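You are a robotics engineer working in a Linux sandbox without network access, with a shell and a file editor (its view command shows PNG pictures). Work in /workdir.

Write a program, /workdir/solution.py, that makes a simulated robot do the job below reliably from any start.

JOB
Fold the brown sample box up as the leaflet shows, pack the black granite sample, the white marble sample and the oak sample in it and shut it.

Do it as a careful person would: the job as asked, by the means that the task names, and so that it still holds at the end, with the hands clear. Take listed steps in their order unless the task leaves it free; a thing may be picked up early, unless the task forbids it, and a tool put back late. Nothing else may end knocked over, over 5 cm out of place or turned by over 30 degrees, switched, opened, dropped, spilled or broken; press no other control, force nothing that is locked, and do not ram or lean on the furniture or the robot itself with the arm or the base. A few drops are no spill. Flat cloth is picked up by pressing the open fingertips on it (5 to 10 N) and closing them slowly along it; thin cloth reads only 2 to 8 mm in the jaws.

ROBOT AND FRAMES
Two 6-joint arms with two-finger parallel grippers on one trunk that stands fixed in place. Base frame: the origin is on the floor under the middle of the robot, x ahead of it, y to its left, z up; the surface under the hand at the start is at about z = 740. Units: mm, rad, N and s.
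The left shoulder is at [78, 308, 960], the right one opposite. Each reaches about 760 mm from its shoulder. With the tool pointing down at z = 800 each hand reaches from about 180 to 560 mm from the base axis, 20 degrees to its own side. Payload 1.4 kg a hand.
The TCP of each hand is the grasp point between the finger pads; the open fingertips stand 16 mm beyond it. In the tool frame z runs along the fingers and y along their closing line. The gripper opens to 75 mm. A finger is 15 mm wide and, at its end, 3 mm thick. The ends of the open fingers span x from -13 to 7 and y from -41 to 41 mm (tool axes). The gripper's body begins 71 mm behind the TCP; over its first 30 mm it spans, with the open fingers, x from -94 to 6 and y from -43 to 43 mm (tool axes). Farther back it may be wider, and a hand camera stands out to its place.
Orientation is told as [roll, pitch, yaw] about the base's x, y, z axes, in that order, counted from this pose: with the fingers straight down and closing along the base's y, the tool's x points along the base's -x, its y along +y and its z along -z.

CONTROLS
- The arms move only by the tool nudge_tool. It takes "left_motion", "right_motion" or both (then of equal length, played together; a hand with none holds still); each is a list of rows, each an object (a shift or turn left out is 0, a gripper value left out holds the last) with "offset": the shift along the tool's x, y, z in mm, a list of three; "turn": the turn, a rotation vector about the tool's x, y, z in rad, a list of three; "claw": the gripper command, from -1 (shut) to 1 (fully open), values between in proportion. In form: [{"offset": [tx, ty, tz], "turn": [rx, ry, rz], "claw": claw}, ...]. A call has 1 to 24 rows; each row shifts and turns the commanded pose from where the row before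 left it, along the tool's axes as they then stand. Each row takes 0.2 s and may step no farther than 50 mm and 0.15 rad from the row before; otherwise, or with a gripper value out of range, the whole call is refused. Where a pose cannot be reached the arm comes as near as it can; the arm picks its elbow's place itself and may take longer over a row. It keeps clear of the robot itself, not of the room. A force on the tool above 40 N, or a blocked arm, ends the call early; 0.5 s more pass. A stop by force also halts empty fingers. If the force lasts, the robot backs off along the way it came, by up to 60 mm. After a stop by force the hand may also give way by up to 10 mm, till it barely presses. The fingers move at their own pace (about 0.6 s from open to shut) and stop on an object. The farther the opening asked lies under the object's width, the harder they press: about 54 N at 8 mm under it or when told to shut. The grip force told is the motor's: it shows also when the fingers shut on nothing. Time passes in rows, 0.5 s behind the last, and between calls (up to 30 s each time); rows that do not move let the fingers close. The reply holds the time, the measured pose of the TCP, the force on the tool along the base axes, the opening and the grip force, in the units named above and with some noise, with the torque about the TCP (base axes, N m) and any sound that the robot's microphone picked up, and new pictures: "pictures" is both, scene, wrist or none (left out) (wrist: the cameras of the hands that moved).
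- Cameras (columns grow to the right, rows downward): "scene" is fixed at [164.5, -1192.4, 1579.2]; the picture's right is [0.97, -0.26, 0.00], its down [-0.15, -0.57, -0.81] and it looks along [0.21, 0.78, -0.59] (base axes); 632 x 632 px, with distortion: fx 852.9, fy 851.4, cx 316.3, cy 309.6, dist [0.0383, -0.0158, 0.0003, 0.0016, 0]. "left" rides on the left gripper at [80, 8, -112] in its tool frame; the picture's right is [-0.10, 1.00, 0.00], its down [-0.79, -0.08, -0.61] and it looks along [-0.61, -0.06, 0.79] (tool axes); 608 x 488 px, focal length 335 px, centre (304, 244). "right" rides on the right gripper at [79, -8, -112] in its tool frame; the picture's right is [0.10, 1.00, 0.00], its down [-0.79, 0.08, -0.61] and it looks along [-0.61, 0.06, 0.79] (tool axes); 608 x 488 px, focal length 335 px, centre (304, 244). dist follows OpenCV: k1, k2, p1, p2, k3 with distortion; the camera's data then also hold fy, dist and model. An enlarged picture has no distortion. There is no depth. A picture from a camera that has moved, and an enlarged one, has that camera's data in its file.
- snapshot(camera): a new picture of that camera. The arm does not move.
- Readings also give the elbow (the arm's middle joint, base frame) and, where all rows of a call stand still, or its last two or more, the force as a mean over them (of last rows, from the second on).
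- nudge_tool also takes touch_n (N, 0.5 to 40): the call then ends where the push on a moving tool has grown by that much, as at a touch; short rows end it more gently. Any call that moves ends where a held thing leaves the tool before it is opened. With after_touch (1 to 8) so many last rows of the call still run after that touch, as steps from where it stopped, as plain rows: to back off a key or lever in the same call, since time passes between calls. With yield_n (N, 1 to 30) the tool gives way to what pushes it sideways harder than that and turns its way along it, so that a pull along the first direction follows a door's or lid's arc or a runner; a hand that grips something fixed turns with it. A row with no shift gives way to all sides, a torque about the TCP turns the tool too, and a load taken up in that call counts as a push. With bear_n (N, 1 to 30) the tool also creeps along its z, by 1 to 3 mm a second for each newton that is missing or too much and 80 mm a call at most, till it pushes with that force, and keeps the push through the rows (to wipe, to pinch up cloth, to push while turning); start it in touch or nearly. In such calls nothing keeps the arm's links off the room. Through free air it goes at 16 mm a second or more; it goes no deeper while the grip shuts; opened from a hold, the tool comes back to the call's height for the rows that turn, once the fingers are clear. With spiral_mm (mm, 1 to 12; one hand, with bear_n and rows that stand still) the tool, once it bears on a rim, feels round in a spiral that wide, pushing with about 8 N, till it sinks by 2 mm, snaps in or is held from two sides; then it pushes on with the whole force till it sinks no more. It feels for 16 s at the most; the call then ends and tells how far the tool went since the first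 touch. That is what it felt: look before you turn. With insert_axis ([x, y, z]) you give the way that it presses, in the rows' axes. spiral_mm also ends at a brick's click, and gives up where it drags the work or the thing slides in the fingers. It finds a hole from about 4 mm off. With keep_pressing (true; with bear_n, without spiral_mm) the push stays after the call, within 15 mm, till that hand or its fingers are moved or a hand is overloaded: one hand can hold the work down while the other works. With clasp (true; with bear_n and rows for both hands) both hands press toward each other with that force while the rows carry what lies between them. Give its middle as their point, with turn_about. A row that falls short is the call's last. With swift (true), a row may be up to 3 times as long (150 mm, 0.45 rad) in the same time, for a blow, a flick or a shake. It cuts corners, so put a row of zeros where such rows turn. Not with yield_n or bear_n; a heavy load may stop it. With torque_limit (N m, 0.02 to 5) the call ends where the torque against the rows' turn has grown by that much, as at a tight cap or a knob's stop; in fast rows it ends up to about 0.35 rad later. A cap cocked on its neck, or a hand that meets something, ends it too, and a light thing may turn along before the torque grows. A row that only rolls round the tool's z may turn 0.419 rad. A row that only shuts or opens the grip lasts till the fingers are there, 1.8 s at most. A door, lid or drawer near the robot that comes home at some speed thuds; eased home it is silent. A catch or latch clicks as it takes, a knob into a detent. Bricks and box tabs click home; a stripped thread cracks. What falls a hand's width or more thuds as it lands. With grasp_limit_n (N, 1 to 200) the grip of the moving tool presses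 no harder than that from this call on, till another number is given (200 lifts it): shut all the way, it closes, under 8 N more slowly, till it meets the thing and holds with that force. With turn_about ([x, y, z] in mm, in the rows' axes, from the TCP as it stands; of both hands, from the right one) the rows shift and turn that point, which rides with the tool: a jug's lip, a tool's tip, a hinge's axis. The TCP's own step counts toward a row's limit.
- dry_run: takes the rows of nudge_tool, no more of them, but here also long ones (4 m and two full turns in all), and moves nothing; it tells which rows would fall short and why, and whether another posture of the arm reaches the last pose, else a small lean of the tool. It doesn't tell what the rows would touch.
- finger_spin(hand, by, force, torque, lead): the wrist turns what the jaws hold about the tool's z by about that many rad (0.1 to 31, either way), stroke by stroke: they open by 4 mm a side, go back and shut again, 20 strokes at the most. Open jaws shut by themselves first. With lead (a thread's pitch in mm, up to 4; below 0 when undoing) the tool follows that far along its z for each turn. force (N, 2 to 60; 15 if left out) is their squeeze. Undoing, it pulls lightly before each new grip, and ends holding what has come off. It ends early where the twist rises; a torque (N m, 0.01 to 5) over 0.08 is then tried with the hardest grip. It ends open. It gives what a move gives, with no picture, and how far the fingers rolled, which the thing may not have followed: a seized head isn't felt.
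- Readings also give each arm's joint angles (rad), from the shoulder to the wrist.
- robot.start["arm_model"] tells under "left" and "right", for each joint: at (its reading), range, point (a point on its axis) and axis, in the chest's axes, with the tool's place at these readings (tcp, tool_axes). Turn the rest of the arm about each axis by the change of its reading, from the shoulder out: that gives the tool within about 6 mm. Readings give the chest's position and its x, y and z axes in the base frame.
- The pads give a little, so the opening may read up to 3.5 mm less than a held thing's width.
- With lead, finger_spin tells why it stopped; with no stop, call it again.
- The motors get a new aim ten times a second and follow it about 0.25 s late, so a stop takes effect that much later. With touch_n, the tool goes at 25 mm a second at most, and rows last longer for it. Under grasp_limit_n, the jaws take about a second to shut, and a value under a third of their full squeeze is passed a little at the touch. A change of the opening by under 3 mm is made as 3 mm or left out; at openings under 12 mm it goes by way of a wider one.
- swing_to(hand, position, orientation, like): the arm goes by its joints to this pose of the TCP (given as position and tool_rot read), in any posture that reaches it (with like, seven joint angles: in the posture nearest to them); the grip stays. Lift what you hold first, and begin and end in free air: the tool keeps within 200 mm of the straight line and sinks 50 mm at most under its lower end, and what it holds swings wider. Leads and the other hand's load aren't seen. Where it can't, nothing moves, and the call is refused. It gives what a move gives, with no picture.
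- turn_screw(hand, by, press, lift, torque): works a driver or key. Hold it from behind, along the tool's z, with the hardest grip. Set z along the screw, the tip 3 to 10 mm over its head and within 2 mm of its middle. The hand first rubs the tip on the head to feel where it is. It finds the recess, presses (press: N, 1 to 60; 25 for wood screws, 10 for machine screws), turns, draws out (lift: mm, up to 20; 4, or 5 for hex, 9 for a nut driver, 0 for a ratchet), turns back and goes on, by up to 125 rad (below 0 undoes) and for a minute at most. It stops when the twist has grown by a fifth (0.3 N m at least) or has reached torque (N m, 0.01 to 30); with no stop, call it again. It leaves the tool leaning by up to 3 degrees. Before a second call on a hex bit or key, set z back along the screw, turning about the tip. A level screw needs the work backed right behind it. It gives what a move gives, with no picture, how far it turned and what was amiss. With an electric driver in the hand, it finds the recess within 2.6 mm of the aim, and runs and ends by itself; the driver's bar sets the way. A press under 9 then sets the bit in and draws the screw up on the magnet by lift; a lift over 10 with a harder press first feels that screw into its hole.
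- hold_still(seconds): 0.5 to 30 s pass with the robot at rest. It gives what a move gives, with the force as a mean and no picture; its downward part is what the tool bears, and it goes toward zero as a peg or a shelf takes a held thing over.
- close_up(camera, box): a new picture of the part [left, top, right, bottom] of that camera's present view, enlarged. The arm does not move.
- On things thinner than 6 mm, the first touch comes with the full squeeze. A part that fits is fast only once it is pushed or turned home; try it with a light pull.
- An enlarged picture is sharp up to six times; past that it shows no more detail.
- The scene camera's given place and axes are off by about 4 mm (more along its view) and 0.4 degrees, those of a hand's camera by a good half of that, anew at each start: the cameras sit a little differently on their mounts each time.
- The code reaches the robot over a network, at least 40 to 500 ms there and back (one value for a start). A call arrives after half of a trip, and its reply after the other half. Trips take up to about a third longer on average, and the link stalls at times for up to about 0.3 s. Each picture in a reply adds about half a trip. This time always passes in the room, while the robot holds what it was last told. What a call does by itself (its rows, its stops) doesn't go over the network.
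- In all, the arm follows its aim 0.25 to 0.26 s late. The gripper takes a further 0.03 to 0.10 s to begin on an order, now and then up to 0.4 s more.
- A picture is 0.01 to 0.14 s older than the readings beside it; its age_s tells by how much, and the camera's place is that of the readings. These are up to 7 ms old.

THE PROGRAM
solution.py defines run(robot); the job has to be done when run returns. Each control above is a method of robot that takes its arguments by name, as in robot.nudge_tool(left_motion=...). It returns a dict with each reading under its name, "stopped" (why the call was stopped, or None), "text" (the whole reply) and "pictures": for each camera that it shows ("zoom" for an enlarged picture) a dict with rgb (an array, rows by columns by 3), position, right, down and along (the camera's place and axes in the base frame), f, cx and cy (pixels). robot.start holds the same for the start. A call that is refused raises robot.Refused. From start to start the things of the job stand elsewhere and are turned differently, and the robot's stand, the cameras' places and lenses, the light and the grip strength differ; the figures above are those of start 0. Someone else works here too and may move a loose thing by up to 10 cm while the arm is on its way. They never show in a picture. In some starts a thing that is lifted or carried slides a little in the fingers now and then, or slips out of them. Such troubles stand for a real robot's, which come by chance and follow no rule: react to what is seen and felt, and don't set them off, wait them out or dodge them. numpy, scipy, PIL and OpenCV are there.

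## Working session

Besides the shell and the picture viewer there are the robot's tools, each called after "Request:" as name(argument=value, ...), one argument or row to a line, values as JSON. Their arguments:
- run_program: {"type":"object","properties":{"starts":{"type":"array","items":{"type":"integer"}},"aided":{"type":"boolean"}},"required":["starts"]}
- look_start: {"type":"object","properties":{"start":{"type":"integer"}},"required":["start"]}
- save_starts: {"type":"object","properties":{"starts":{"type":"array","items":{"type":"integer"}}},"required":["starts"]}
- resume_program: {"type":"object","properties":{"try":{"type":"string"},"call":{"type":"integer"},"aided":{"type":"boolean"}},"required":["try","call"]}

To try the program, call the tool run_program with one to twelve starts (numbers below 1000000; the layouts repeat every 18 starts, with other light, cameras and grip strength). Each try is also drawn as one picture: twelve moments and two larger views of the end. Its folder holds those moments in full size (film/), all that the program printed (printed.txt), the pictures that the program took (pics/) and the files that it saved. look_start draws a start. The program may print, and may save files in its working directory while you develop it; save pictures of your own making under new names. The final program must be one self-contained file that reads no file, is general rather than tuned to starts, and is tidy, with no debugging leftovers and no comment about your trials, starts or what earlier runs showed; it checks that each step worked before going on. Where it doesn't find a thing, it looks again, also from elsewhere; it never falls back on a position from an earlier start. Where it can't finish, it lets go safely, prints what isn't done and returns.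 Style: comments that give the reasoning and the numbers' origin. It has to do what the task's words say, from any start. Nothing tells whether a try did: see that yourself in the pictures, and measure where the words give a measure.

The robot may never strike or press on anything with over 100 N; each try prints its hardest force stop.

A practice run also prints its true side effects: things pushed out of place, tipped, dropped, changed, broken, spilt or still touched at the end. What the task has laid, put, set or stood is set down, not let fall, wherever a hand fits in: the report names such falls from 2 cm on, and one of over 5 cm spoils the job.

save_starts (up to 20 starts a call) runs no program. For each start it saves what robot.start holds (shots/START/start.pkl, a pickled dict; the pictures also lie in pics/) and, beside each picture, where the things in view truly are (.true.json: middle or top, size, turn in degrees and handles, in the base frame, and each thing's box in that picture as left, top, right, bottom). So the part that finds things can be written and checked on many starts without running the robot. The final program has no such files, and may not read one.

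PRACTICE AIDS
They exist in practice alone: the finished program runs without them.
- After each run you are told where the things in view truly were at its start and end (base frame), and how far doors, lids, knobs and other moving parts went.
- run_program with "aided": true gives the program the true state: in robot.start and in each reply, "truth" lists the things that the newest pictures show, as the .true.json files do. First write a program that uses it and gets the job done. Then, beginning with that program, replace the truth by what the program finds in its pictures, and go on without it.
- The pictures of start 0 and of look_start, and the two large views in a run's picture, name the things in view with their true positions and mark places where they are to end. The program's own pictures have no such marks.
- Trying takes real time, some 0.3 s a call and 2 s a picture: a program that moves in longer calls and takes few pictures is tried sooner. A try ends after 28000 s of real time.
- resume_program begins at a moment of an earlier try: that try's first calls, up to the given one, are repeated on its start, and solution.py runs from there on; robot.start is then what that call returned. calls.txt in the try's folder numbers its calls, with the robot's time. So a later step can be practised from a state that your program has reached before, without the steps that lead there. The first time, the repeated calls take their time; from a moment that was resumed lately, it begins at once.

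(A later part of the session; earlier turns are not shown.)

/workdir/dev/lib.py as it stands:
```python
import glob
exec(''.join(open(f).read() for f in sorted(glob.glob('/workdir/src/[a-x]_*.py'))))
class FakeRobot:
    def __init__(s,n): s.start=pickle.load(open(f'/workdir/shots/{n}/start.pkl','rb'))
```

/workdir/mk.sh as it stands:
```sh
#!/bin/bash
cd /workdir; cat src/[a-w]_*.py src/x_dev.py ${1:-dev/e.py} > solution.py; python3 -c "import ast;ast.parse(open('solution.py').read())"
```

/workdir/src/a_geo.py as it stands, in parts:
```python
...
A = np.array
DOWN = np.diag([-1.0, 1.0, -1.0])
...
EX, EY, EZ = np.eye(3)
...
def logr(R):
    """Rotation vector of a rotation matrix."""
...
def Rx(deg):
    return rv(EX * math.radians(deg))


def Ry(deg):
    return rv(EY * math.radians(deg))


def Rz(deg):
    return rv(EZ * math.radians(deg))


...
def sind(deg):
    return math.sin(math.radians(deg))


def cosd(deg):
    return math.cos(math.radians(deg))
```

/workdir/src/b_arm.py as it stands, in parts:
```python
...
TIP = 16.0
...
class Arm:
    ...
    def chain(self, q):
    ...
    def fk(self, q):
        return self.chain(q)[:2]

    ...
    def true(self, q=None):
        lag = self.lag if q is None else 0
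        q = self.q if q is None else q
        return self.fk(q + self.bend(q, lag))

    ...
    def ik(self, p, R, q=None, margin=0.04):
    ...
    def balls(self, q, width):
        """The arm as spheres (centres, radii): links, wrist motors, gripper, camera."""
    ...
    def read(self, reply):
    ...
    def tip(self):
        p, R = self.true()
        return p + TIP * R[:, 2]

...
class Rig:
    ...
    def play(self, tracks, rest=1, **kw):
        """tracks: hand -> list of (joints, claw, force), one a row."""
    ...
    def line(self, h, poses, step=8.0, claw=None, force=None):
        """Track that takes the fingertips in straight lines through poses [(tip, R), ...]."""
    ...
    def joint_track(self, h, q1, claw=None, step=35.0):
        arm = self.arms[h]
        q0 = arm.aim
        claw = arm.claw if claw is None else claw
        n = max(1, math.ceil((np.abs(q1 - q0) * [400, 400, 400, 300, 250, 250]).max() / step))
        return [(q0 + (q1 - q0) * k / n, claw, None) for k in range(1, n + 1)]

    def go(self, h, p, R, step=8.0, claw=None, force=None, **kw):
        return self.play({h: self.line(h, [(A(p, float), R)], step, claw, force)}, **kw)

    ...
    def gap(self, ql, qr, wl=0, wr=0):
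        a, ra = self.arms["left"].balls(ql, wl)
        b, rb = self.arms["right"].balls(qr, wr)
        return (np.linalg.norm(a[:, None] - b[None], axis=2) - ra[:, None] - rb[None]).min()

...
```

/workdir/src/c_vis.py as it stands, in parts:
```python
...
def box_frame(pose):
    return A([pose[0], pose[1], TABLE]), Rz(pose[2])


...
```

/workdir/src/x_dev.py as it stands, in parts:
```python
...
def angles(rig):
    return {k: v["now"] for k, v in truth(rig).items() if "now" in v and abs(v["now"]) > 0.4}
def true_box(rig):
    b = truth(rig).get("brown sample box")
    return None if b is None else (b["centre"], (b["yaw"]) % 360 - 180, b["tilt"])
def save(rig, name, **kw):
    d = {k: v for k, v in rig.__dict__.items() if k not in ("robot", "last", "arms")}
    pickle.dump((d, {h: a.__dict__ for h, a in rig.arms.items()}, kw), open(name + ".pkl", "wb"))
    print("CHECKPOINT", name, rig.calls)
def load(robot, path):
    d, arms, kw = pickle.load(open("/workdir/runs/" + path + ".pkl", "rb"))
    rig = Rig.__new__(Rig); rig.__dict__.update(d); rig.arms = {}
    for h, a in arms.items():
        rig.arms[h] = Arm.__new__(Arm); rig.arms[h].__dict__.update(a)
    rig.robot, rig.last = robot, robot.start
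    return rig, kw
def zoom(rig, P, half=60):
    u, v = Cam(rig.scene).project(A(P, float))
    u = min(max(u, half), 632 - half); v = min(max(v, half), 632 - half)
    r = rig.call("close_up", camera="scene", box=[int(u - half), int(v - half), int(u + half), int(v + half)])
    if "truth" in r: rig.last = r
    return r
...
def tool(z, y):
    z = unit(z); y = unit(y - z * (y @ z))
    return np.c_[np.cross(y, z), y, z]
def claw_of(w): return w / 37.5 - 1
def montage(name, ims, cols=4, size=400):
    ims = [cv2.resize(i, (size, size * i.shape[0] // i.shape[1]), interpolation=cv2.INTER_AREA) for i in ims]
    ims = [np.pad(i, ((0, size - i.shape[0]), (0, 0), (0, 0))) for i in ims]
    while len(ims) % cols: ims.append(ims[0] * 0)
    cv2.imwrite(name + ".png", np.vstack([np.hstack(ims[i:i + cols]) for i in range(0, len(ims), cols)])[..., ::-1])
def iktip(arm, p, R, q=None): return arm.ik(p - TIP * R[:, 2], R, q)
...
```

Request:
run_program(
  starts=[12],
  aided=true,
)

```text
start 12: the program ran to its end; ended at 56 s after 24 calls; force stops 0; side effects: none; picture: runs/015_start12/film.png
truly, at the start (base frame, mm): brown sample box middle [350.0, -50.0, 741.0], turned 139.0 degrees; black granite sample middle [443.0, 251.0, 762.0], turned -131.0 degrees; brown sample box inside top [349.0, -51.0, 743.0], turned 139.0 degrees; white marble sample middle [504.0, 193.0, 762.0], turned -138.0 degrees; oak sample middle [566.0, 134.0, 762.0], turned -132.0 degrees; brown sample box back wall middle [282.0, -129.0, 741.0], turned to -0.0 degrees (shut 90.0, open 0.0); brown sample box right back ear middle [195.0, -54.0, 741.0], turned to 0.0 degrees (shut 90.0, open 0.0); brown sample box right side middle [263.0, 26.0, 741.0], turned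 to 0.0 degrees (shut 90.0, open 0.0); brown sample box lid middle [216.0, -205.0, 741.0], turned to -0.0 degrees (shut 90.0, open 0.0); brown sample box left back ear middle [369.0, -204.0, 741.0], turned to 0.0 degrees (shut 90.0, open 0.0); brown sample box left side middle [438.0, -125.0, 741.0], turned to 0.0 degrees (shut 90.0, open 0.0); brown sample box front wall middle [419.0, 30.0, 741.0], turned to -0.0 degrees (shut 90.0, open 0.0); brown sample box left lid wing middle [294.0, -276.0, 741.0], turned to 0.0 degrees (shut 90.0, open 0.0); brown sample box right front ear middle [334.0, 107.0, 741.0], turned to -0.0 degrees (shut 90.0, open 0.0); brown sample box wall top middle [437.0, 50.0, 741.0], turned to -0.0 degrees (shut 90.0, open 0.0); brown sample box lid flap middle [154.0, -277.0, 741.0], turned to 0.0 degrees (shut 90.0, open 0.0)
truly, at the end (base frame, mm): brown sample box middle [350.0, -50.0, 741.0], turned 139.0 degrees; black granite sample middle [443.0, 251.0, 762.0], turned -131.0 degrees; brown sample box inside top [349.0, -51.0, 743.0], turned 139.0 degrees; white marble sample middle [504.0, 193.0, 762.0], turned -138.0 degrees; oak sample middle [566.0, 134.0, 762.0], turned -132.0 degrees; brown sample box left lid wing middle [294.0, -276.0, 741.0], turned to 0.0 degrees (shut 90.0, open 0.0); brown sample box lid flap middle [154.0, -277.0, 741.0], turned to 0.0 degrees (shut 90.0, open 0.0); brown sample box lid middle [216.0, -205.0, 741.0], turned to -0.0 degrees (shut 90.0, open 0.0); brown sample box left back ear middle [369.0, -204.0, 741.0], turned to 0.0 degrees (shut 90.0, open 0.0); brown sample box back wall middle [282.0, -129.0, 741.0], turned to -0.0 degrees (shut 90.0, open 0.0); brown sample box right lid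 wing middle [135.0, -139.0, 741.0], turned to 0.0 degrees (shut 90.0, open 0.0); brown sample box right front ear middle [334.0, 107.0, 741.0], turned to -0.0 degrees (shut 90.0, open 0.0); sample board middle [504.0, 193.0, 746.0], turned -134.0 degrees; brown sample box left side middle [438.0, -125.0, 741.0], turned to 0.0 degrees (shut 90.0, open 0.0); brown sample box right back ear middle [195.0, -54.0, 741.0], turned to 0.0 degrees (shut 90.0, open 0.0)
truly, parts that move: brown sample box back wall turns from 90 (shut) to 0 (open) degrees: -0 at the start, -0 to -0 on the way, -0 at the end; brown sample box right back ear turns from 90 (shut) to 0 (open) degrees: 0 at the start, 0 to 0 on the way, 0 at the end; brown sample box right side turns from 90 (shut) to 0 (open) degrees: 0 at the start, 0 to 0 on the way, 0 at the end; brown sample box lid turns from 90 (shut) to 0 (open) degrees: -0 at the start, -0 to -0 on the way, -0 at the end; brown sample box left back ear turns from 90 (shut) to 0 (open) degrees: 0 at the start, 0 to 0 on the way, 0 at the end; brown sample box left side turns from 90 (shut) to 0 (open) degrees: 0 at the start, 0 to 0 on the way, 0 at the end; brown sample box front wall turns from 90 (shut) to 0 (open) degrees: -0 at the start, -0 to -0 on the way, -0 at the end; brown sample box left lid wing turns from 90 (shut) to 0 (open) degrees: 0 at the start, 0 to 0 on the way, 0 at the end
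right 199 0.08 [-1.7  2.1 -2.3] 3
right 188 0.19 [-0.1  1.6  1.8] 5
right 171 0.1 [ 0.5 -0.4 -0.7] 7
right 174 0.21 [-1.7  0.3  0.6] 9
right 90 0.08 [-2.6 -0.4  0.2] 11
left 190 0.2 [-3.7 -4.9 -0.7] 14
left 230 0.14 [1.3 0.5 0.6] 16
left 181 0.18 [ 0.7 -0.7  2.2] 18
left 163 0.15 [ 1.   2.4 -2.1] 20
left 190 0.13 [-0.1  1.5 -1.3] 22
pose [350. -50. -41.] [345.2 -52.5 -41. ] res [1.1 1.4 1.1 0.7 0.6 1.1] [(array([ 0.7,  0.3, -0.8,  1.1,  1.7,  0.1]), array([ 2.6, -0.1, -0.9]), array([-0.5, -0.3,  0.1])), (array([ 0.4,  0.2, -0.4,  0.8,  1.6, -1.7]), array([0.3, 1.9, 3.8]), array([-1. ,  0.2,  0.2]))]
CHECKPOINT cal 24
```

View /workdir/shots/12/pics/000_scene.png

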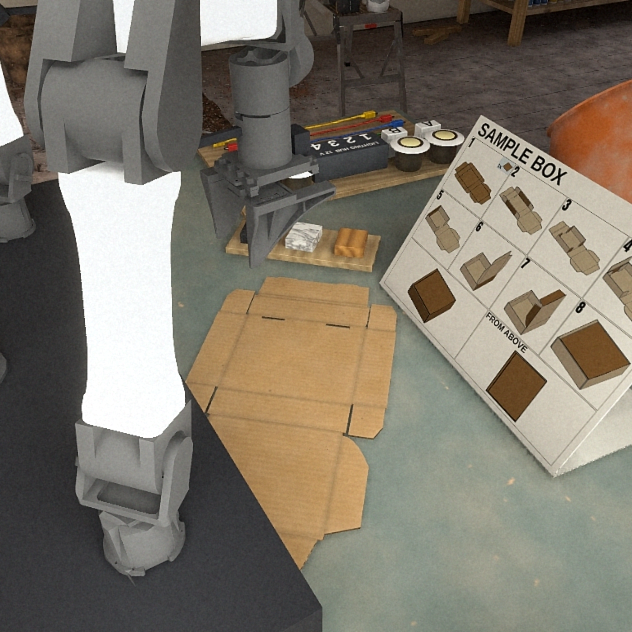

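```bash
cd /workdir && cat >> src/x_dev.py <<'EOF'
def best_hold2(rig, h, points, others, w_other, w=50, n=300, seed=0):
    arm = rig.arms[h]; sg = 1 if h == "left" else -1
    rng = np.random.default_rng(seed); best = None
    for _ in range(n):
        p = points[rng.integers(len(points))]
        az = math.degrees(math.atan2(p[1] - 300 * sg, p[0] - 60))
        a, c = rng.uniform(-35, 35), rng.uniform(-110, 110)
        R = Rz(az + c) @ Ry(a) @ DOWN
        q, e = arm.ik(p - TIP * R[:, 2], R, arm.q0, margin=0.12)
        if e > 0.3: continue
        g = min(rig.gap(q, o, w, w_other) if h == "left" else rig.gap(o, q, w_other, w) for o in others)
        cost = 3 * max(0, 15 - g) + abs(a) + 0.05 * abs(c)
        if best is None or cost < best[0]: best = (cost, p, R, q, g, (a, c))
    print("hold", h, round(best[0]), round(best[4]), A(best[5]))
    return best[1:4]
def low(R):
    """height of the tip centre over the lowest tip corner"""
    return 6.4 * abs(R[2, 0]) + 3 * abs(R[2, 1])
EOF
cat > dev/e.py <<'EOF'
def run(robot):
    rig,_=load(robot,'015_start12/cal')
    o,Rb=box_frame(rig.pose);X,Y=Rb[:,0],Rb[:,1]
    W=lambda *p:o+Rb@A(p,float)
    L,Rr=rig.arms['left'],rig.arms['right']
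    ims=[]
    def snap(P,half=55): ims.append(zoom(rig,P,half)['pictures']['zoom']['rgb'])
    y0=-10
    def ori(al):
        R=tool(-EZ*cosd(al)+X*sind(al),X)
        if R[:,0]@Y>0: R=tool(R[:,2],-X)
        return R
    def rep(tag):
        p,R=Rr.true(); t=Rr.tip()
        print(tag,Rb.T@(t-o),'al',round(math.degrees(math.asin(R[:,2]@X)),1),list(angles(rig).values()),true_box(rig),rig.calls)
    H=W(-91.5,y0,1.5)
    def rad(a): return -X*cosd(a)+EZ*sind(a)
    def tan(a): return X*sind(a)+EZ*cosd(a)
    others=[iktip(Rr,p,ori(al))[0] for p,al in((W(-145,y0,2),0),(W(-130,y0,25),-12),(W(-55,y0,10),0))]
    ph,Rh,qh=best_hold2(rig,'left',[W(20,50,3),W(35,45,3),W(10,55,3),W(45,50,3)],others,0)
    ph=ph+low(Rh)*EZ
    rig.play({'left':rig.joint_track('left',iktip(L,ph+[0,0,50],Rh)[0],claw=claw_of(45)),
       'right':rig.joint_track('right',iktip(Rr,W(-148,y0,50),ori(0))[0],claw=-1)},grasp_limit_n=200)
    rig.play({'left':rig.line('left',[(ph+[0,0,6],Rh)]),'right':rig.line('right',[(W(-147,y0,6),ori(0))])})
    rig.play({'left':rig.line('left',[(ph,Rh)],step=3,force=-18*EZ),'right':rig.line('right',[(W(-146,y0,0),ori(0))],step=3,force=-3*EZ)},rest=2)
    rep('down');snap(W(-100,y0,20))
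    rig.go('right',W(-141,y0,0),ori(0),step=2,force=7*X-2*EZ,rest=2);rep('push')
    for a in (3,8,15,25,40):
        rig.go('right',H+rad(a)*49.5-1.5*EZ,ori(-min(a,12)),step=3,force=-6*rad(a)+1.5*tan(a),rest=1);rep('lift%d'%a)
    snap(W(-100,y0,20))
    montage('m',ims,cols=2,size=500)
    save(rig,'pried',ph=ph,Rh=Rh)
EOF
./mk.sh
```

```text
(no output)
```

Request:
resume_program(
  try="015_start12",
  call=24,
  aided=true,
)

```text
start 12: the program ran to its end; ended at 78 s after 11 calls; force stops 0; side effects: ws box is still touched; picture: runs/016_start12/film.png
truly, at the start (base frame, mm): brown sample box middle [350.0, -50.0, 741.0], turned 139.0 degrees; black granite sample middle [443.0, 251.0, 762.0], turned -131.0 degrees; brown sample box inside top [349.0, -51.0, 743.0], turned 139.0 degrees; white marble sample middle [504.0, 193.0, 762.0], turned -138.0 degrees; oak sample middle [566.0, 134.0, 762.0], turned -132.0 degrees; brown sample box back wall middle [282.0, -129.0, 741.0], turned to -0.0 degrees (shut 90.0, open 0.0); brown sample box right back ear middle [195.0, -54.0, 741.0], turned to 0.0 degrees (shut 90.0, open 0.0); brown sample box right side middle [263.0, 26.0, 741.0], turned to 0.0 degrees (shut 90.0, open 0.0); brown sample box lid middle [216.0, -205.0, 741.0], turned to -0.0 degrees (shut 90.0, open 0.0); brown sample box left back ear middle [369.0, -204.0, 741.0], turned to 0.0 degrees (shut 90.0, open 0.0); brown sample box left side middle [438.0, -125.0, 741.0], turned to 0.0 degrees (shut 90.0, open 0.0); brown sample box front wall middle [419.0, 30.0, 741.0], turned to -0.0 degrees (shut 90.0, open 0.0); brown sample box left lid wing middle [294.0, -276.0, 741.0], turned to 0.0 degrees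 (shut 90.0, open 0.0); brown sample box right front ear middle [334.0, 107.0, 741.0], turned to -0.0 degrees (shut 90.0, open 0.0); brown sample box wall top middle [437.0, 50.0, 741.0], turned to -0.0 degrees (shut 90.0, open 0.0); brown sample box lid flap middle [154.0, -277.0, 741.0], turned to 0.0 degrees (shut 90.0, open 0.0)
truly, at the end (base frame, mm): brown sample box middle [351.0, -51.0, 742.0], turned 139.0 degrees; black granite sample middle [443.0, 251.0, 762.0], turned -131.0 degrees; brown sample box inside top [349.0, -52.0, 743.0], turned 139.0 degrees; white marble sample middle [504.0, 193.0, 762.0], turned -138.0 degrees; oak sample middle [566.0, 134.0, 762.0], turned -132.0 degrees; brown sample box front wall middle [419.0, 29.0, 742.0], turned to 0.0 degrees (shut 90.0, open 0.0); brown sample box wall top middle [437.0, 49.0, 742.0], turned to 0.0 degrees (shut 90.0, open 0.0); brown sample box right side middle [263.0, 25.0, 742.0], turned to 0.0 degrees (shut 90.0, open 0.0); brown sample box inner wall middle [454.0, 69.0, 742.0], turned to 0.0 degrees (shut 90.0, open 0.0); brown sample box back wall middle [282.0, -130.0, 742.0], turned to -0.1 degrees (shut 90.0, open 0.0); brown sample box right back ear middle [195.0, -55.0, 742.0], turned to -0.0 degrees (shut 90.0, open 0.0); brown sample box right front ear middle [334.0, 106.0, 742.0], turned to 0.0 degrees (shut 90.0, open 0.0); brown sample box left front ear middle [508.0, -45.0, 742.0], turned to 0.0 degrees (shut 90.0, open 0.0); brown sample box left side middle [438.0, -126.0, 742.0], turned to 0.0 degrees (shut 90.0, open 0.0); brown sample box left back ear middle [369.0, -205.0, 742.0], turned to -0.0 degrees (shut 90.0, open 0.0); brown sample box lid middle [216.0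, -206.0, 742.0], turned to 0.0 degrees (shut 90.0, open 0.0)
truly, parts that move: brown sample box back wall turns from 90 (shut) to 0 (open) degrees: -0 at the start, -0.1 to -0 on the way, -0.1 at the end; brown sample box right back ear turns from 90 (shut) to 0 (open) degrees: 0 at the start, 0 to 0 on the way, -0 at the end; brown sample box right side turns from 90 (shut) to 0 (open) degrees: 0 at the start, 0 to 0 on the way, 0 at the end; brown sample box lid turns from 90 (shut) to 0 (open) degrees: -0 at the start, -0 to -0 on the way, 0 at the end; brown sample box left back ear turns from 90 (shut) to 0 (open) degrees: 0 at the start, 0 to 0 on the way, -0 at the end; brown sample box left side turns from 90 (shut) to 0 (open) degrees: 0 at the start, 0 to 0 on the way, 0 at the end; brown sample box front wall turns from 90 (shut) to 0 (open) degrees: -0 at the start, -0 to -0 on the way, 0 at the end; brown sample box left lid wing turns from 90 (shut) to 0 (open) degrees: 0 at the start, 0 to 0 on the way, 0 at the end
hold left 34 16 [28.8 97.3]
TEXT 25 ['right hand out of reach, approached as far as the arm can: row 21 (row 21: the arm would meet the other arm; short by 14.0 mm and 0.035 rad)']
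down [-24.9 -21.   38. ] al 7.0 [] ([350.0, -50.0, 742.0], -41.0, 0) 27
TEXT 29 ['right hand out of reach, approached as far as the arm can: row 2 (row 2: the arm would meet the other arm; short by 6.0 mm and 0.017 rad)']
push [ -7.1 -22.8  39.7] al 12.1 [] ([350.0, -50.0, 742.0], -41.0, 0) 29
TEXT 30 ['right hand out of reach, approached as far as the arm can: row 1 (row 1: the arm would meet the other arm; short by 10.0 mm and 0.035 rad)']
lift3 [ -5.9 -22.8  39.9] al 12.4 [] ([350.0, -50.0, 742.0], -41.0, 0) 30
lift8 [-56.1 -15.   21.4] al 3.8 [] ([350.0, -50.0, 742.0], -41.0, 0) 31
lift15 [-59.2 -17.5  19.5] al -1.2 [] ([350.0, -50.0, 742.0], -41.0, 0) 32
lift25 [-58.3 -20.6  20.1] al -1.2 [] ([351.0, -50.0, 742.0], -41.0, 0) 33
lift40 [-54.2 -24.4  21.8] al -1.2 [] ([351.0, -51.0, 742.0], -41.0, 0) 34
CHECKPOINT pried 35
```

```bash
cd /workdir && cat > dev/e.py <<'EOF'
import re
def run(robot):
    rig,_=load(robot,'015_start12/cal')
    L,Rr=rig.arms['left'],rig.arms['right']
    for a in (L,Rr): a.cal=a.cal*0
    rng=np.random.default_rng(1)
    rig.play({'left':[(L.aim,-1,None)]*4,'right':[(Rr.aim,-1,None)]*4})
    def sample(arm,sg,c):
        while True:
            p=c+rng.normal(0,1,3)*[70,50,25]+[0,sg*50,0]; p[2]=max(p[2],745)
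            az=math.degrees(math.atan2(p[1]-300*sg,p[0]-60))
            R=Rz(az)@Ry(rng.uniform(-45,10))@Rx(rng.uniform(-35,35))@Rz(rng.uniform(-110,110))@DOWN
            q,e=arm.ik(p-TIP*R[:,2],R,arm.q0,margin=.1)
            if e<.3: return q
    def row(arm,qa,qb):
        a,b=arm.fk(qa),arm.fk(qb)
        return {'offset':(a[1].T@(b[0]-a[0])).tolist(),'turn':logr(a[1].T@b[1]).tolist()}
    data=[]
    for it in range(450):
        while True:
            c=A([rng.uniform(280,430),rng.uniform(-130,80),rng.uniform(745,800)])
            ql,qr=sample(L,1,c),sample(Rr,-1,c)
            g=rig.gap(ql,qr)
            if -25<g<35: break
        n=6
        lw=[L.cmd+(ql-L.cmd)*k/n for k in range(n+1)]
        back=qr.copy(); back[0]-=0.5
        rw=[Rr.cmd+(back-Rr.cmd)*k/n for k in range(n+1)]
        for k in range(1,13):
            q=qr.copy(); q[0]+=-0.5+0.3+k*0.03; rw.append(q); lw.append(ql)
        try:
            r=robot.dry_run(left_motion=[row(L,a,b) for a,b in zip(lw,lw[1:])],right_motion=[row(Rr,a,b) for a,b in zip(rw,rw[1:])])
        except robot.Refused as e:
            print(e); continue
        data.append((lw,rw,r['text']))
        if it<3: print(r['text'][:600])
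    pickle.dump((data,L.__dict__,Rr.__dict__),open('guard.pkl','wb'))
EOF
./mk.sh
```

```text
(no output)
```

Request:
resume_program(
  try="015_start12",
  call=24,
)

```text
start 12: the program ran to its end; ended at 200 s after 451 calls; force stops 0; side effects: none; picture: runs/017_start12/film.png
truly, at the start (base frame, mm): brown sample box middle [350.0, -50.0, 741.0], turned 139.0 degrees; black granite sample middle [443.0, 251.0, 762.0], turned -131.0 degrees; brown sample box inside top [349.0, -51.0, 743.0], turned 139.0 degrees; white marble sample middle [504.0, 193.0, 762.0], turned -138.0 degrees; oak sample middle [566.0, 134.0, 762.0], turned -132.0 degrees; brown sample box back wall middle [282.0, -129.0, 741.0], turned to -0.0 degrees (shut 90.0, open 0.0); brown sample box right back ear middle [195.0, -54.0, 741.0], turned to 0.0 degrees (shut 90.0, open 0.0); brown sample box right side middle [263.0, 26.0, 741.0], turned to 0.0 degrees (shut 90.0, open 0.0); brown sample box lid middle [216.0, -205.0, 741.0], turned to -0.0 degrees (shut 90.0, open 0.0); brown sample box left back ear middle [369.0, -204.0, 741.0], turned to 0.0 degrees (shut 90.0, open 0.0); brown sample box left side middle [438.0, -125.0, 741.0], turned to 0.0 degrees (shut 90.0, open 0.0); brown sample box front wall middle [419.0, 30.0, 741.0], turned to -0.0 degrees (shut 90.0, open 0.0); brown sample box left lid wing middle [294.0, -276.0, 741.0], turned to 0.0 degrees (shut 90.0, open 0.0); brown sample box right front ear middle [334.0, 107.0, 741.0], turned to -0.0 degrees (shut 90.0, open 0.0); brown sample box wall top middle [437.0, 50.0, 741.0], turned to -0.0 degrees (shut 90.0, open 0.0); brown sample box lid flap middle [154.0, -277.0,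 741.0], turned to 0.0 degrees (shut 90.0, open 0.0)
truly, at the end (base frame, mm): brown sample box middle [350.0, -50.0, 741.0], turned 139.0 degrees; black granite sample middle [443.0, 251.0, 762.0], turned -131.0 degrees; brown sample box inside top [349.0, -51.0, 743.0], turned 139.0 degrees; white marble sample middle [504.0, 193.0, 762.0], turned -138.0 degrees; oak sample middle [566.0, 134.0, 762.0], turned -132.0 degrees; brown sample box left lid wing middle [294.0, -276.0, 741.0], turned to 0.0 degrees (shut 90.0, open 0.0); brown sample box lid flap middle [154.0, -277.0, 741.0], turned to 0.0 degrees (shut 90.0, open 0.0); brown sample box lid middle [216.0, -205.0, 741.0], turned to -0.0 degrees (shut 90.0, open 0.0); brown sample box left back ear middle [369.0, -204.0, 741.0], turned to 0.0 degrees (shut 90.0, open 0.0); green plug middle [520.0, 526.0, 758.0], turned 176.0 degrees; brown sample box back wall middle [282.0, -129.0, 741.0], turned to -0.0 degrees (shut 90.0, open 0.0); blue plug middle [563.0, 558.0, 758.0], turned 168.0 degrees; brown sample box right front ear middle [334.0, 107.0, 741.0], turned to -0.0 degrees (shut 90.0, open 0.0); sample board middle [504.0, 193.0, 746.0], turned -134.0 degrees; brown sample box left side middle [438.0, -125.0, 741.0], turned to 0.0 degrees (shut 90.0, open 0.0); brown sample box right back ear middle [195.0, -54.0, 741.0], turned to 0.0 degrees (shut 90.0, open 0.0)
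truly, parts that move: brown sample box back wall turns from 90 (shut) to 0 (open) degrees: -0 at the start, -0 to -0 on the way, -0 at the end; brown sample box right back ear turns from 90 (shut) to 0 (open) degrees: 0 at the start, 0 to 0 on the way, 0 at the end; brown sample box right side turns from 90 (shut) to 0 (open) degrees: 0 at the start, 0 to 0 on the way, 0 at the end; brown sample box lid turns from 90 (shut) to 0 (open) degrees: -0 at the start, -0 to -0 on the way, -0 at the end; brown sample box left back ear turns from 90 (shut) to 0 (open) degrees: 0 at the start, 0 to 0 on the way, 0 at the end; brown sample box left side turns from 90 (shut) to 0 (open) degrees: 0 at the start, 0 to 0 on the way, 0 at the end; brown sample box front wall turns from 90 (shut) to 0 (open) degrees: -0 at the start, -0 to -0 on the way, -0 at the end; brown sample box left lid wing turns from 90 (shut) to 0 (open) degrees: 0 at the start, 0 to 0 on the way, 0 at the end
right hand would fall short: row 15, 16, 17, 18 (row 15: the arm would meet the other arm; short by 8.0 mm and 0.017 rad; another posture of the arm reaches the last pose)
right hand would fall short: row 18 (row 18: the arm would meet the other arm; short by 10.0 mm and 0.035 rad; another posture of the arm reaches the last pose)
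left hand would fall short: row 5, 6, 7, 8, 9, 10, 11, 12, 13 (row 5: the arm would meet the robot's body; short by 5.0 mm and 0.035 rad; no clear posture reaches the last pose from here)
right hand would fall short: row 12, 14, 15, 16, 17, 18 (row 12: the arm would meet the other arm; short by 10.0 mm and 0.035 rad; no clear posture reaches the last pose from here)
```

```bash
cd /workdir && cat > dev/g1.py <<'EOF'
exec(open('dev/lib.py').read())
import re,collections
data,Ld,Rd=pickle.load(open('runs/017_start12/guard.pkl','rb'))
rig=Rig(FakeRobot(12)); L,Rr=rig.arms['left'],rig.arms['right']
cnt=collections.Counter(); pairs=[]; body=[]
for lw,rw,t in data:
    f={}
    for line in t.split('\n'):
        m=re.match(r'(\w+) hand would fall short: row ([\d, ]+) \(row (\d+): ([^;]+); short by ([\d.]+) mm',line)
        if m: f[m[1]]=(int(m[3]),m[4],float(m[5]))
    cnt[tuple((h,v[1]) for h,v in f.items())]+=1
    for h,v in f.items():
        if 'body' in v[1]: body.append((h,(lw if h=='left' else rw)[v[0]-1],(lw if h=='left' else rw)[v[0]]))
    if not f: pairs.append((lw[-1],rw[-1],None))
    elif 'right' in f and 'other' in f['right'][1] and f['right'][0]>7 and ('left' not in f or f['left'][0]>=f['right'][0]):
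        k=f['right'][0]; pairs.append((lw[k],rw[k-1],rw[k],f['right'][2]))
for k,v in cnt.most_common(): print(v,k)
print(len(pairs),len(body))
names=['up']*6+['fore']*7+['w0','w1','w2']+['g']*3+['rail']*9+['cam']*4+['fin']*14
out=collections.defaultdict(list)
for p in pairs:
    if p[2] is None: continue
    ql,a,b,s=p
    d=np.linalg.norm(Rr.fk(a)[0]-Rr.fk(b)[0])
    q=b+(a-b)*min(1,s/d)*0.75
    A_,ra=L.balls(ql,0);B_,rb=Rr.balls(q,0)
    D=np.linalg.norm(A_[:,None]-B_[None],axis=2)-ra[:,None]-rb[None]
    i,j=np.unravel_index(D.argmin(),D.shape)
    out[tuple(sorted((names[i],names[j])))].append(D.min())
for k,v in sorted(out.items(),key=lambda kv:-len(kv[1])): print(k,len(v),np.percentile(v,[0,25,50,75,100]))
print(collections.Counter(p[3] for p in pairs if p[2] is not None))
pickle.dump((pairs,body),open('dev/guard_pairs.pkl','wb'))
for h,a,b in body[:12]: print(h,np.degrees(b))
EOF
python3 dev/g1.py
```

```text
219 (('right', 'the arm would meet the other arm'),)
129 ()
46 (('right', "the arm would meet the robot's body"),)
23 (('left', 'the arm would meet the other arm'), ('right', 'the arm would meet the other arm'))
14 (('left', "the arm would meet the robot's body"), ('right', 'the arm would meet the other arm'))
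10 (('left', "the arm would meet the robot's body"),)
7 (('left', "the arm would meet the robot's body"), ('right', "the arm would meet the robot's body"))
1 (('left', 'the arm would meet the other arm'),)
1 (('left', 'the arm would meet the other arm'), ('right', "the arm would meet the robot's body"))
312 85
('w2', 'w2') 35 [-22.9 -17.4 -14.2  -6.5  -0.5]
('rail', 'rail') 26 [-30.1 -23.6 -20.7 -17.4   0.5]
('fin', 'rail') 25 [-25.1 -18.9 -17.1 -12.   12.6]
('fore', 'w2') 15 [-8.5 -1.   0.2  1.1  6.4]
('rail', 'w2') 14 [-15.6 -13.   -9.1  -5.7   1.9]
('cam', 'w2') 12 [-15.1 -10.6  -4.5  -1.1   2.1]
('cam', 'rail') 10 [-28.2 -21.  -18.7 -12.5   1. ]
('w0', 'w2') 9 [-13.1  -7.3  -4.1  -2.8   3.3]
('cam', 'g') 6 [-29.6 -26.8 -18.3 -14.4  -9.5]
('g', 'w2') 5 [-11.2  -9.6  -8.9  -6.9  -4.7]
('fin', 'w2') 4 [-12.  -11.9  -9.4  -6.2  -3.8]
('cam', 'fin') 4 [-26.  -19.1 -16.6 -12.7  -1.1]
('g', 'rail') 4 [-36.5 -35.1 -27.7 -20.5 -19.7]
('fin', 'g') 4 [-32.5 -28.9 -18.2  -8.3  -7.1]
('w1', 'w2') 3 [-18.5 -17.8 -17.1 -11.   -5. ]
('cam', 'w1') 2 [-13.1 -12.7 -12.3 -11.9 -11.4]
('fin', 'fin') 2 [-22.3 -22.1 -21.9 -21.7 -21.5]
('fore', 'fore') 1 [-0.7 -0.7 -0.7 -0.7 -0.7]
('cam', 'w0') 1 [-6.9 -6.9 -6.9 -6.9 -6.9]
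('fore', 'up') 1 [12.8 12.8 12.8 12.8 12.8]
Counter({9.0: 22, 12.0: 20, 10.0: 18, 6.0: 16, 4.0: 15, 7.0: 15, 11.0: 15, 8.0: 14, 5.0: 14, 13.0: 11, 14.0: 6, 3.0: 5, 15.0: 5, 16.0: 3, 17.0: 3, 18.0: 1})
left [ 67.4   9.  145.9   6.6 115.  -32.1]
left [ 58.7  14.9 152.4 -20.7  83.4 -72.2]
right [ 53.1  22.3 153.   -2.6 129.3 -13.7]
left [ 83.   38.1  95.2  50.4 120.2  97.6]
right [ 17.2  10.1 156.2  -9.9 107.2  31.8]
right [ 57.7  27.  105.6  55.9  79.7  82.7]
right [ 58.6  28.  131.2   3.7 127.4  93. ]
left [ 80.5  27.9 139.2 -32.4  97.6 -75.7]
right [ 61.1  12.  136.9  26.1 102.3 -88.5]
right [ 47.6  -6.  154.9  25.2 112.4  50.2]
right [ 55.2   9.1 155.7 -20.2  69.3 -41.1]
left [ 66.9  35.9 114.1  -0.2 128.2  38.7]
```

```bash
cd /workdir && cat > dev/g2.py <<'EOF'
exec(open('dev/lib.py').read())
pairs,body=pickle.load(open('dev/guard_pairs.pkl','rb'))
rig=Rig(FakeRobot(12)); L,Rr=rig.arms['left'],rig.arms['right']
names=['up']*6+['fore']*7+['w0','w1','w2']+['g']*3+['rail']*9+['cam']*4+['fin']*14
# body
for h,a,b in body[:40]:
    arm=rig.arms[h]
    C,r=arm.balls((a+b)/2,0); C2,_=arm.balls(b,0)
    lo,hi=A([-200,-400,850]),A([150,400,895])
    d=lambda C:(np.linalg.norm(np.maximum(0,np.maximum(lo-C,C-hi)),axis=1)-r)[6:]
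    Ca,_=arm.balls(a,0)
    i=d(C2).argmin()+6
    print(h,names[i],C2[i],round(d(Ca).min()),round(d(C2).min()),end=' | ')
print(open('runs/016_start12/calls.txt').read()[-1500:])
EOF
python3 dev/g2.py
```

```text
left g [183.9  68.  901.7] 57 2 | left rail [154.7  37.6 847.7] 85 -12 | right cam [ 162.7 -264.4  862. ] 11 -7 | left cam [  23.5 -106.8  862. ] -12 -20 | right cam [ 176.4 -218.6  823.6] 24 17 | right fin [174.1   6.4 848.1] 22 13 | right cam [176.6  29.3 802.2] 40 35 | left g [117.6 -26.5 894.1] 40 -33 | right rail [159.4 -81.7 867.2] -1 -8 | right cam [  76.9 -181.7  880.5] -20 -20 | right rail [153.1 -31.9 889.7] -6 -14 | left cam [167.5 -21.9 801.7] 69 31 | right cam [155.7 -22.8 859.2] 46 -6 | right g [182.2 -38.8 892.7] 4 -4 | left cam [156.9 -15.3 856.9] 46 -13 | right rail [168.   11.7 840. ] 12 4 | right rail [135.4 -48.5 890.3] -17 -17 | right cam [159.   15.7 871.5] -2 -11 | right g [204.8 -14.1 903.7] 28 20 | left cam [178.3 -34.2 831.8] 70 14 | right cam [160.8 -78.2 873.1] -3 -9 | left rail [152.8  23.5 854.7] 61 -14 | right g [186.7 -65.5 913.4] 11 5 | right g [192.  -61.1 916.1] 17 11 | right g [181.6  -9.3 899. ] 4 -4 | right cam [180.6  -1.8 805.3] 40 34 | right rail [152. -77. 885.] -8 -15 | left cam [156.9  15.4 856.8] 45 -13 | left cam [174.1 107.8 844.1] 44 5 | right rail [161.9  61.5 848.7] 107 -5 | right cam [132.3 -45.2 833.9] 27 -4 | right cam [171.4 -33.5 862.4] 9 1 | left cam [160.8  -9.2 806.5] 57 25 | right cam [ 158.7 -125.1  868.3] 12 -11 | left cam [166.8  96.9 807.9] 40 25 | right cam [173.8   9.8 820.4] 24 18 | right g [224.2 -51.4 902.6] 43 39 | right g [ 188.  -142.1  868.3] 27 2 | left cam [ 59.9 126.  874.5] -9 -20 | right cam [ 174.9 -116.8  857.5] 10 5 | 1 2.1 s nudge_tool
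2 4.7 s nudge_tool
3 5.0 s snapshot
4 8.7 s nudge_tool
5 8.9 s snapshot
6 13.0 s nudge_tool
7 13.3 s snapshot
8 18.2 s nudge_tool
9 18.5 s snapshot
10 22.0 s nudge_tool
11 22.3 s snapshot
12 26.9 s nudge_tool
13 32.1 s nudge_tool
14 32.4 s snapshot
15 36.3 s nudge_tool
16 36.6 s snapshot
17 40.7 s nudge_tool
18 41.0 s snapshot
19 45.9 s nudge_tool
20 46.2 s snapshot
21 49.8 s nudge_tool
22 50.1 s snapshot
23 55.4 s nudge_tool
24 56.2 s close_up
25 62.3 s nudge_tool
26 64.6 s nudge_tool
27 66.8 s nudge_tool
28 67.3 s close_up
29 68.6 s nudge_tool
30 69.6 s nudge_tool
31 71.8 s nudge_tool
32 73.9 s nudge_tool
33 75.5 s nudge_tool
34 77.6 s nudge_tool
35 77.9 s close_up
```

View /workdir/runs/016_start12/film.png

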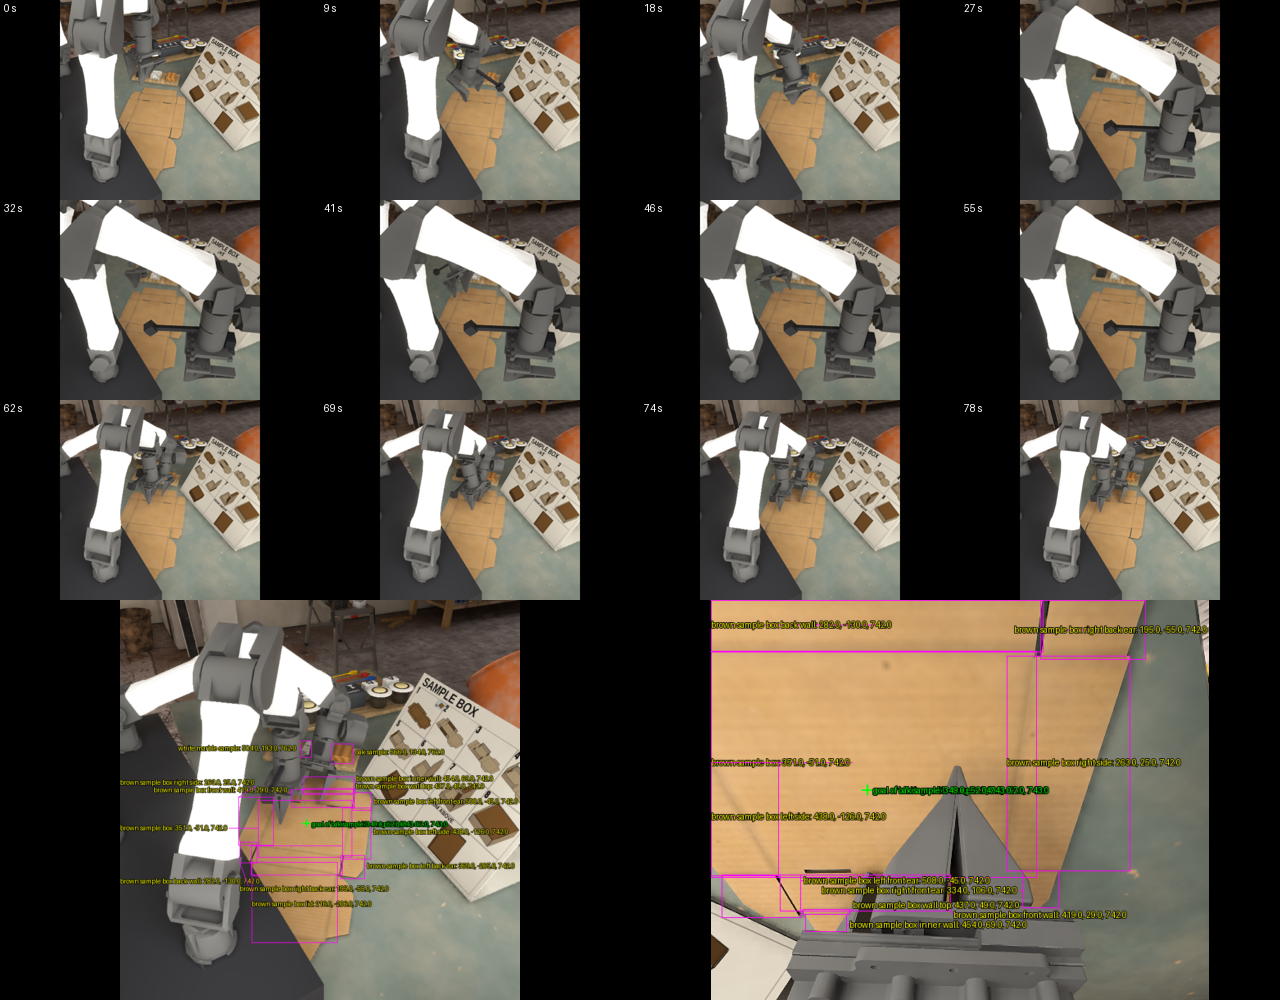

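```bash
cd /workdir && cat > dev/k1.py <<'EOF'
exec(open('dev/lib.py').read())
np.set_printoptions(precision=3,suppress=True)
for n in (12,3):
  rig=Rig(FakeRobot(n))
  for h,arm in rig.arms.items():
    p,R,P,W=arm.chain(np.zeros(6))
    print(n,h,'p',p,'\nR',R.ravel(),'\nP',P.ravel(),'\nW',W.ravel(),'\nlim',np.degrees(arm.lim).ravel())
EOF
python3 dev/k1.py
```

```text
12 left p [  63.917  133.736 1542.967] 
R [ 1. -0. -0. -0. -0. -1.  0.  1. -0.] 
P [  60.     300.     919.1     79.981  299.971  960.      79.959  300.009 1223.952   19.857  299.959 1468.982  -19.595  300.018 1543.024   19.858  264.759 1542.969] 
W [ 0.  0. -1.  0.  1.  0.  0.  1. -0.  0.  1. -0. -1.  0. -0.  0.  1.  0.] 
lim [-148.     173.     -88.     118.      25.783  175.     -88.      88.       2.     178.    -118.     118.   ]
12 right p [  63.932 -133.647 1542.929] 
R [ 1. -0. -0.  0.  0.  1. -0. -1.  0.] 
P [  60.    -300.     919.1     79.958 -299.999  960.      80.027 -299.958 1223.999   20.024 -299.982 1468.918  -19.585 -299.992 1542.931   19.983 -264.7   1542.934] 
W [ 0.  0.  1. -0.  1.  0. -0.  1.  0. -0.  1.  0.  1.  0. -0. -0.  1.  0.] 
lim [-148.     173.     -88.     118.      25.783  175.     -88.      88.       2.     178.    -118.     118.   ]
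3 left p [  63.991  133.723 1542.982] 
R [ 1.  0.  0.  0. -0. -1. -0.  1. -0.] 
P [  60.     300.     919.1     80.006  299.962  960.      80.     300.001 1224.051   20.014  299.961 1469.062  -19.482  300.027 1543.05    20.052  264.713 1543.036] 
W [ 0.  0. -1. -0.  1.  0. -0.  1. -0. -0.  1.  0. -1. -0.  0. -0.  1.  0.] 
lim [-148.     173.     -88.     118.      25.783  175.     -88.      88.       2.     178.    -118.     118.   ]
3 right p [  63.949 -133.687 1543.11 ] 
R [ 1. -0. -0.  0. -0.  1. -0. -1. -0.] 
P [  60.    -300.     919.1     79.948 -299.985  960.      79.958 -299.979 1224.012   19.999 -299.953 1469.079  -19.524 -299.99  1543.038   19.96  -264.638 1543.052] 
W [ 0.  0.  1. -0.  1.  0. -0.  1.  0. -0.  1. -0.  1.  0. -0. -0.  1. -0.] 
lim [-148.     173.     -88.     118.      25.783  175.     -88.      88.       2.     178.    -118.     118.   ]
```

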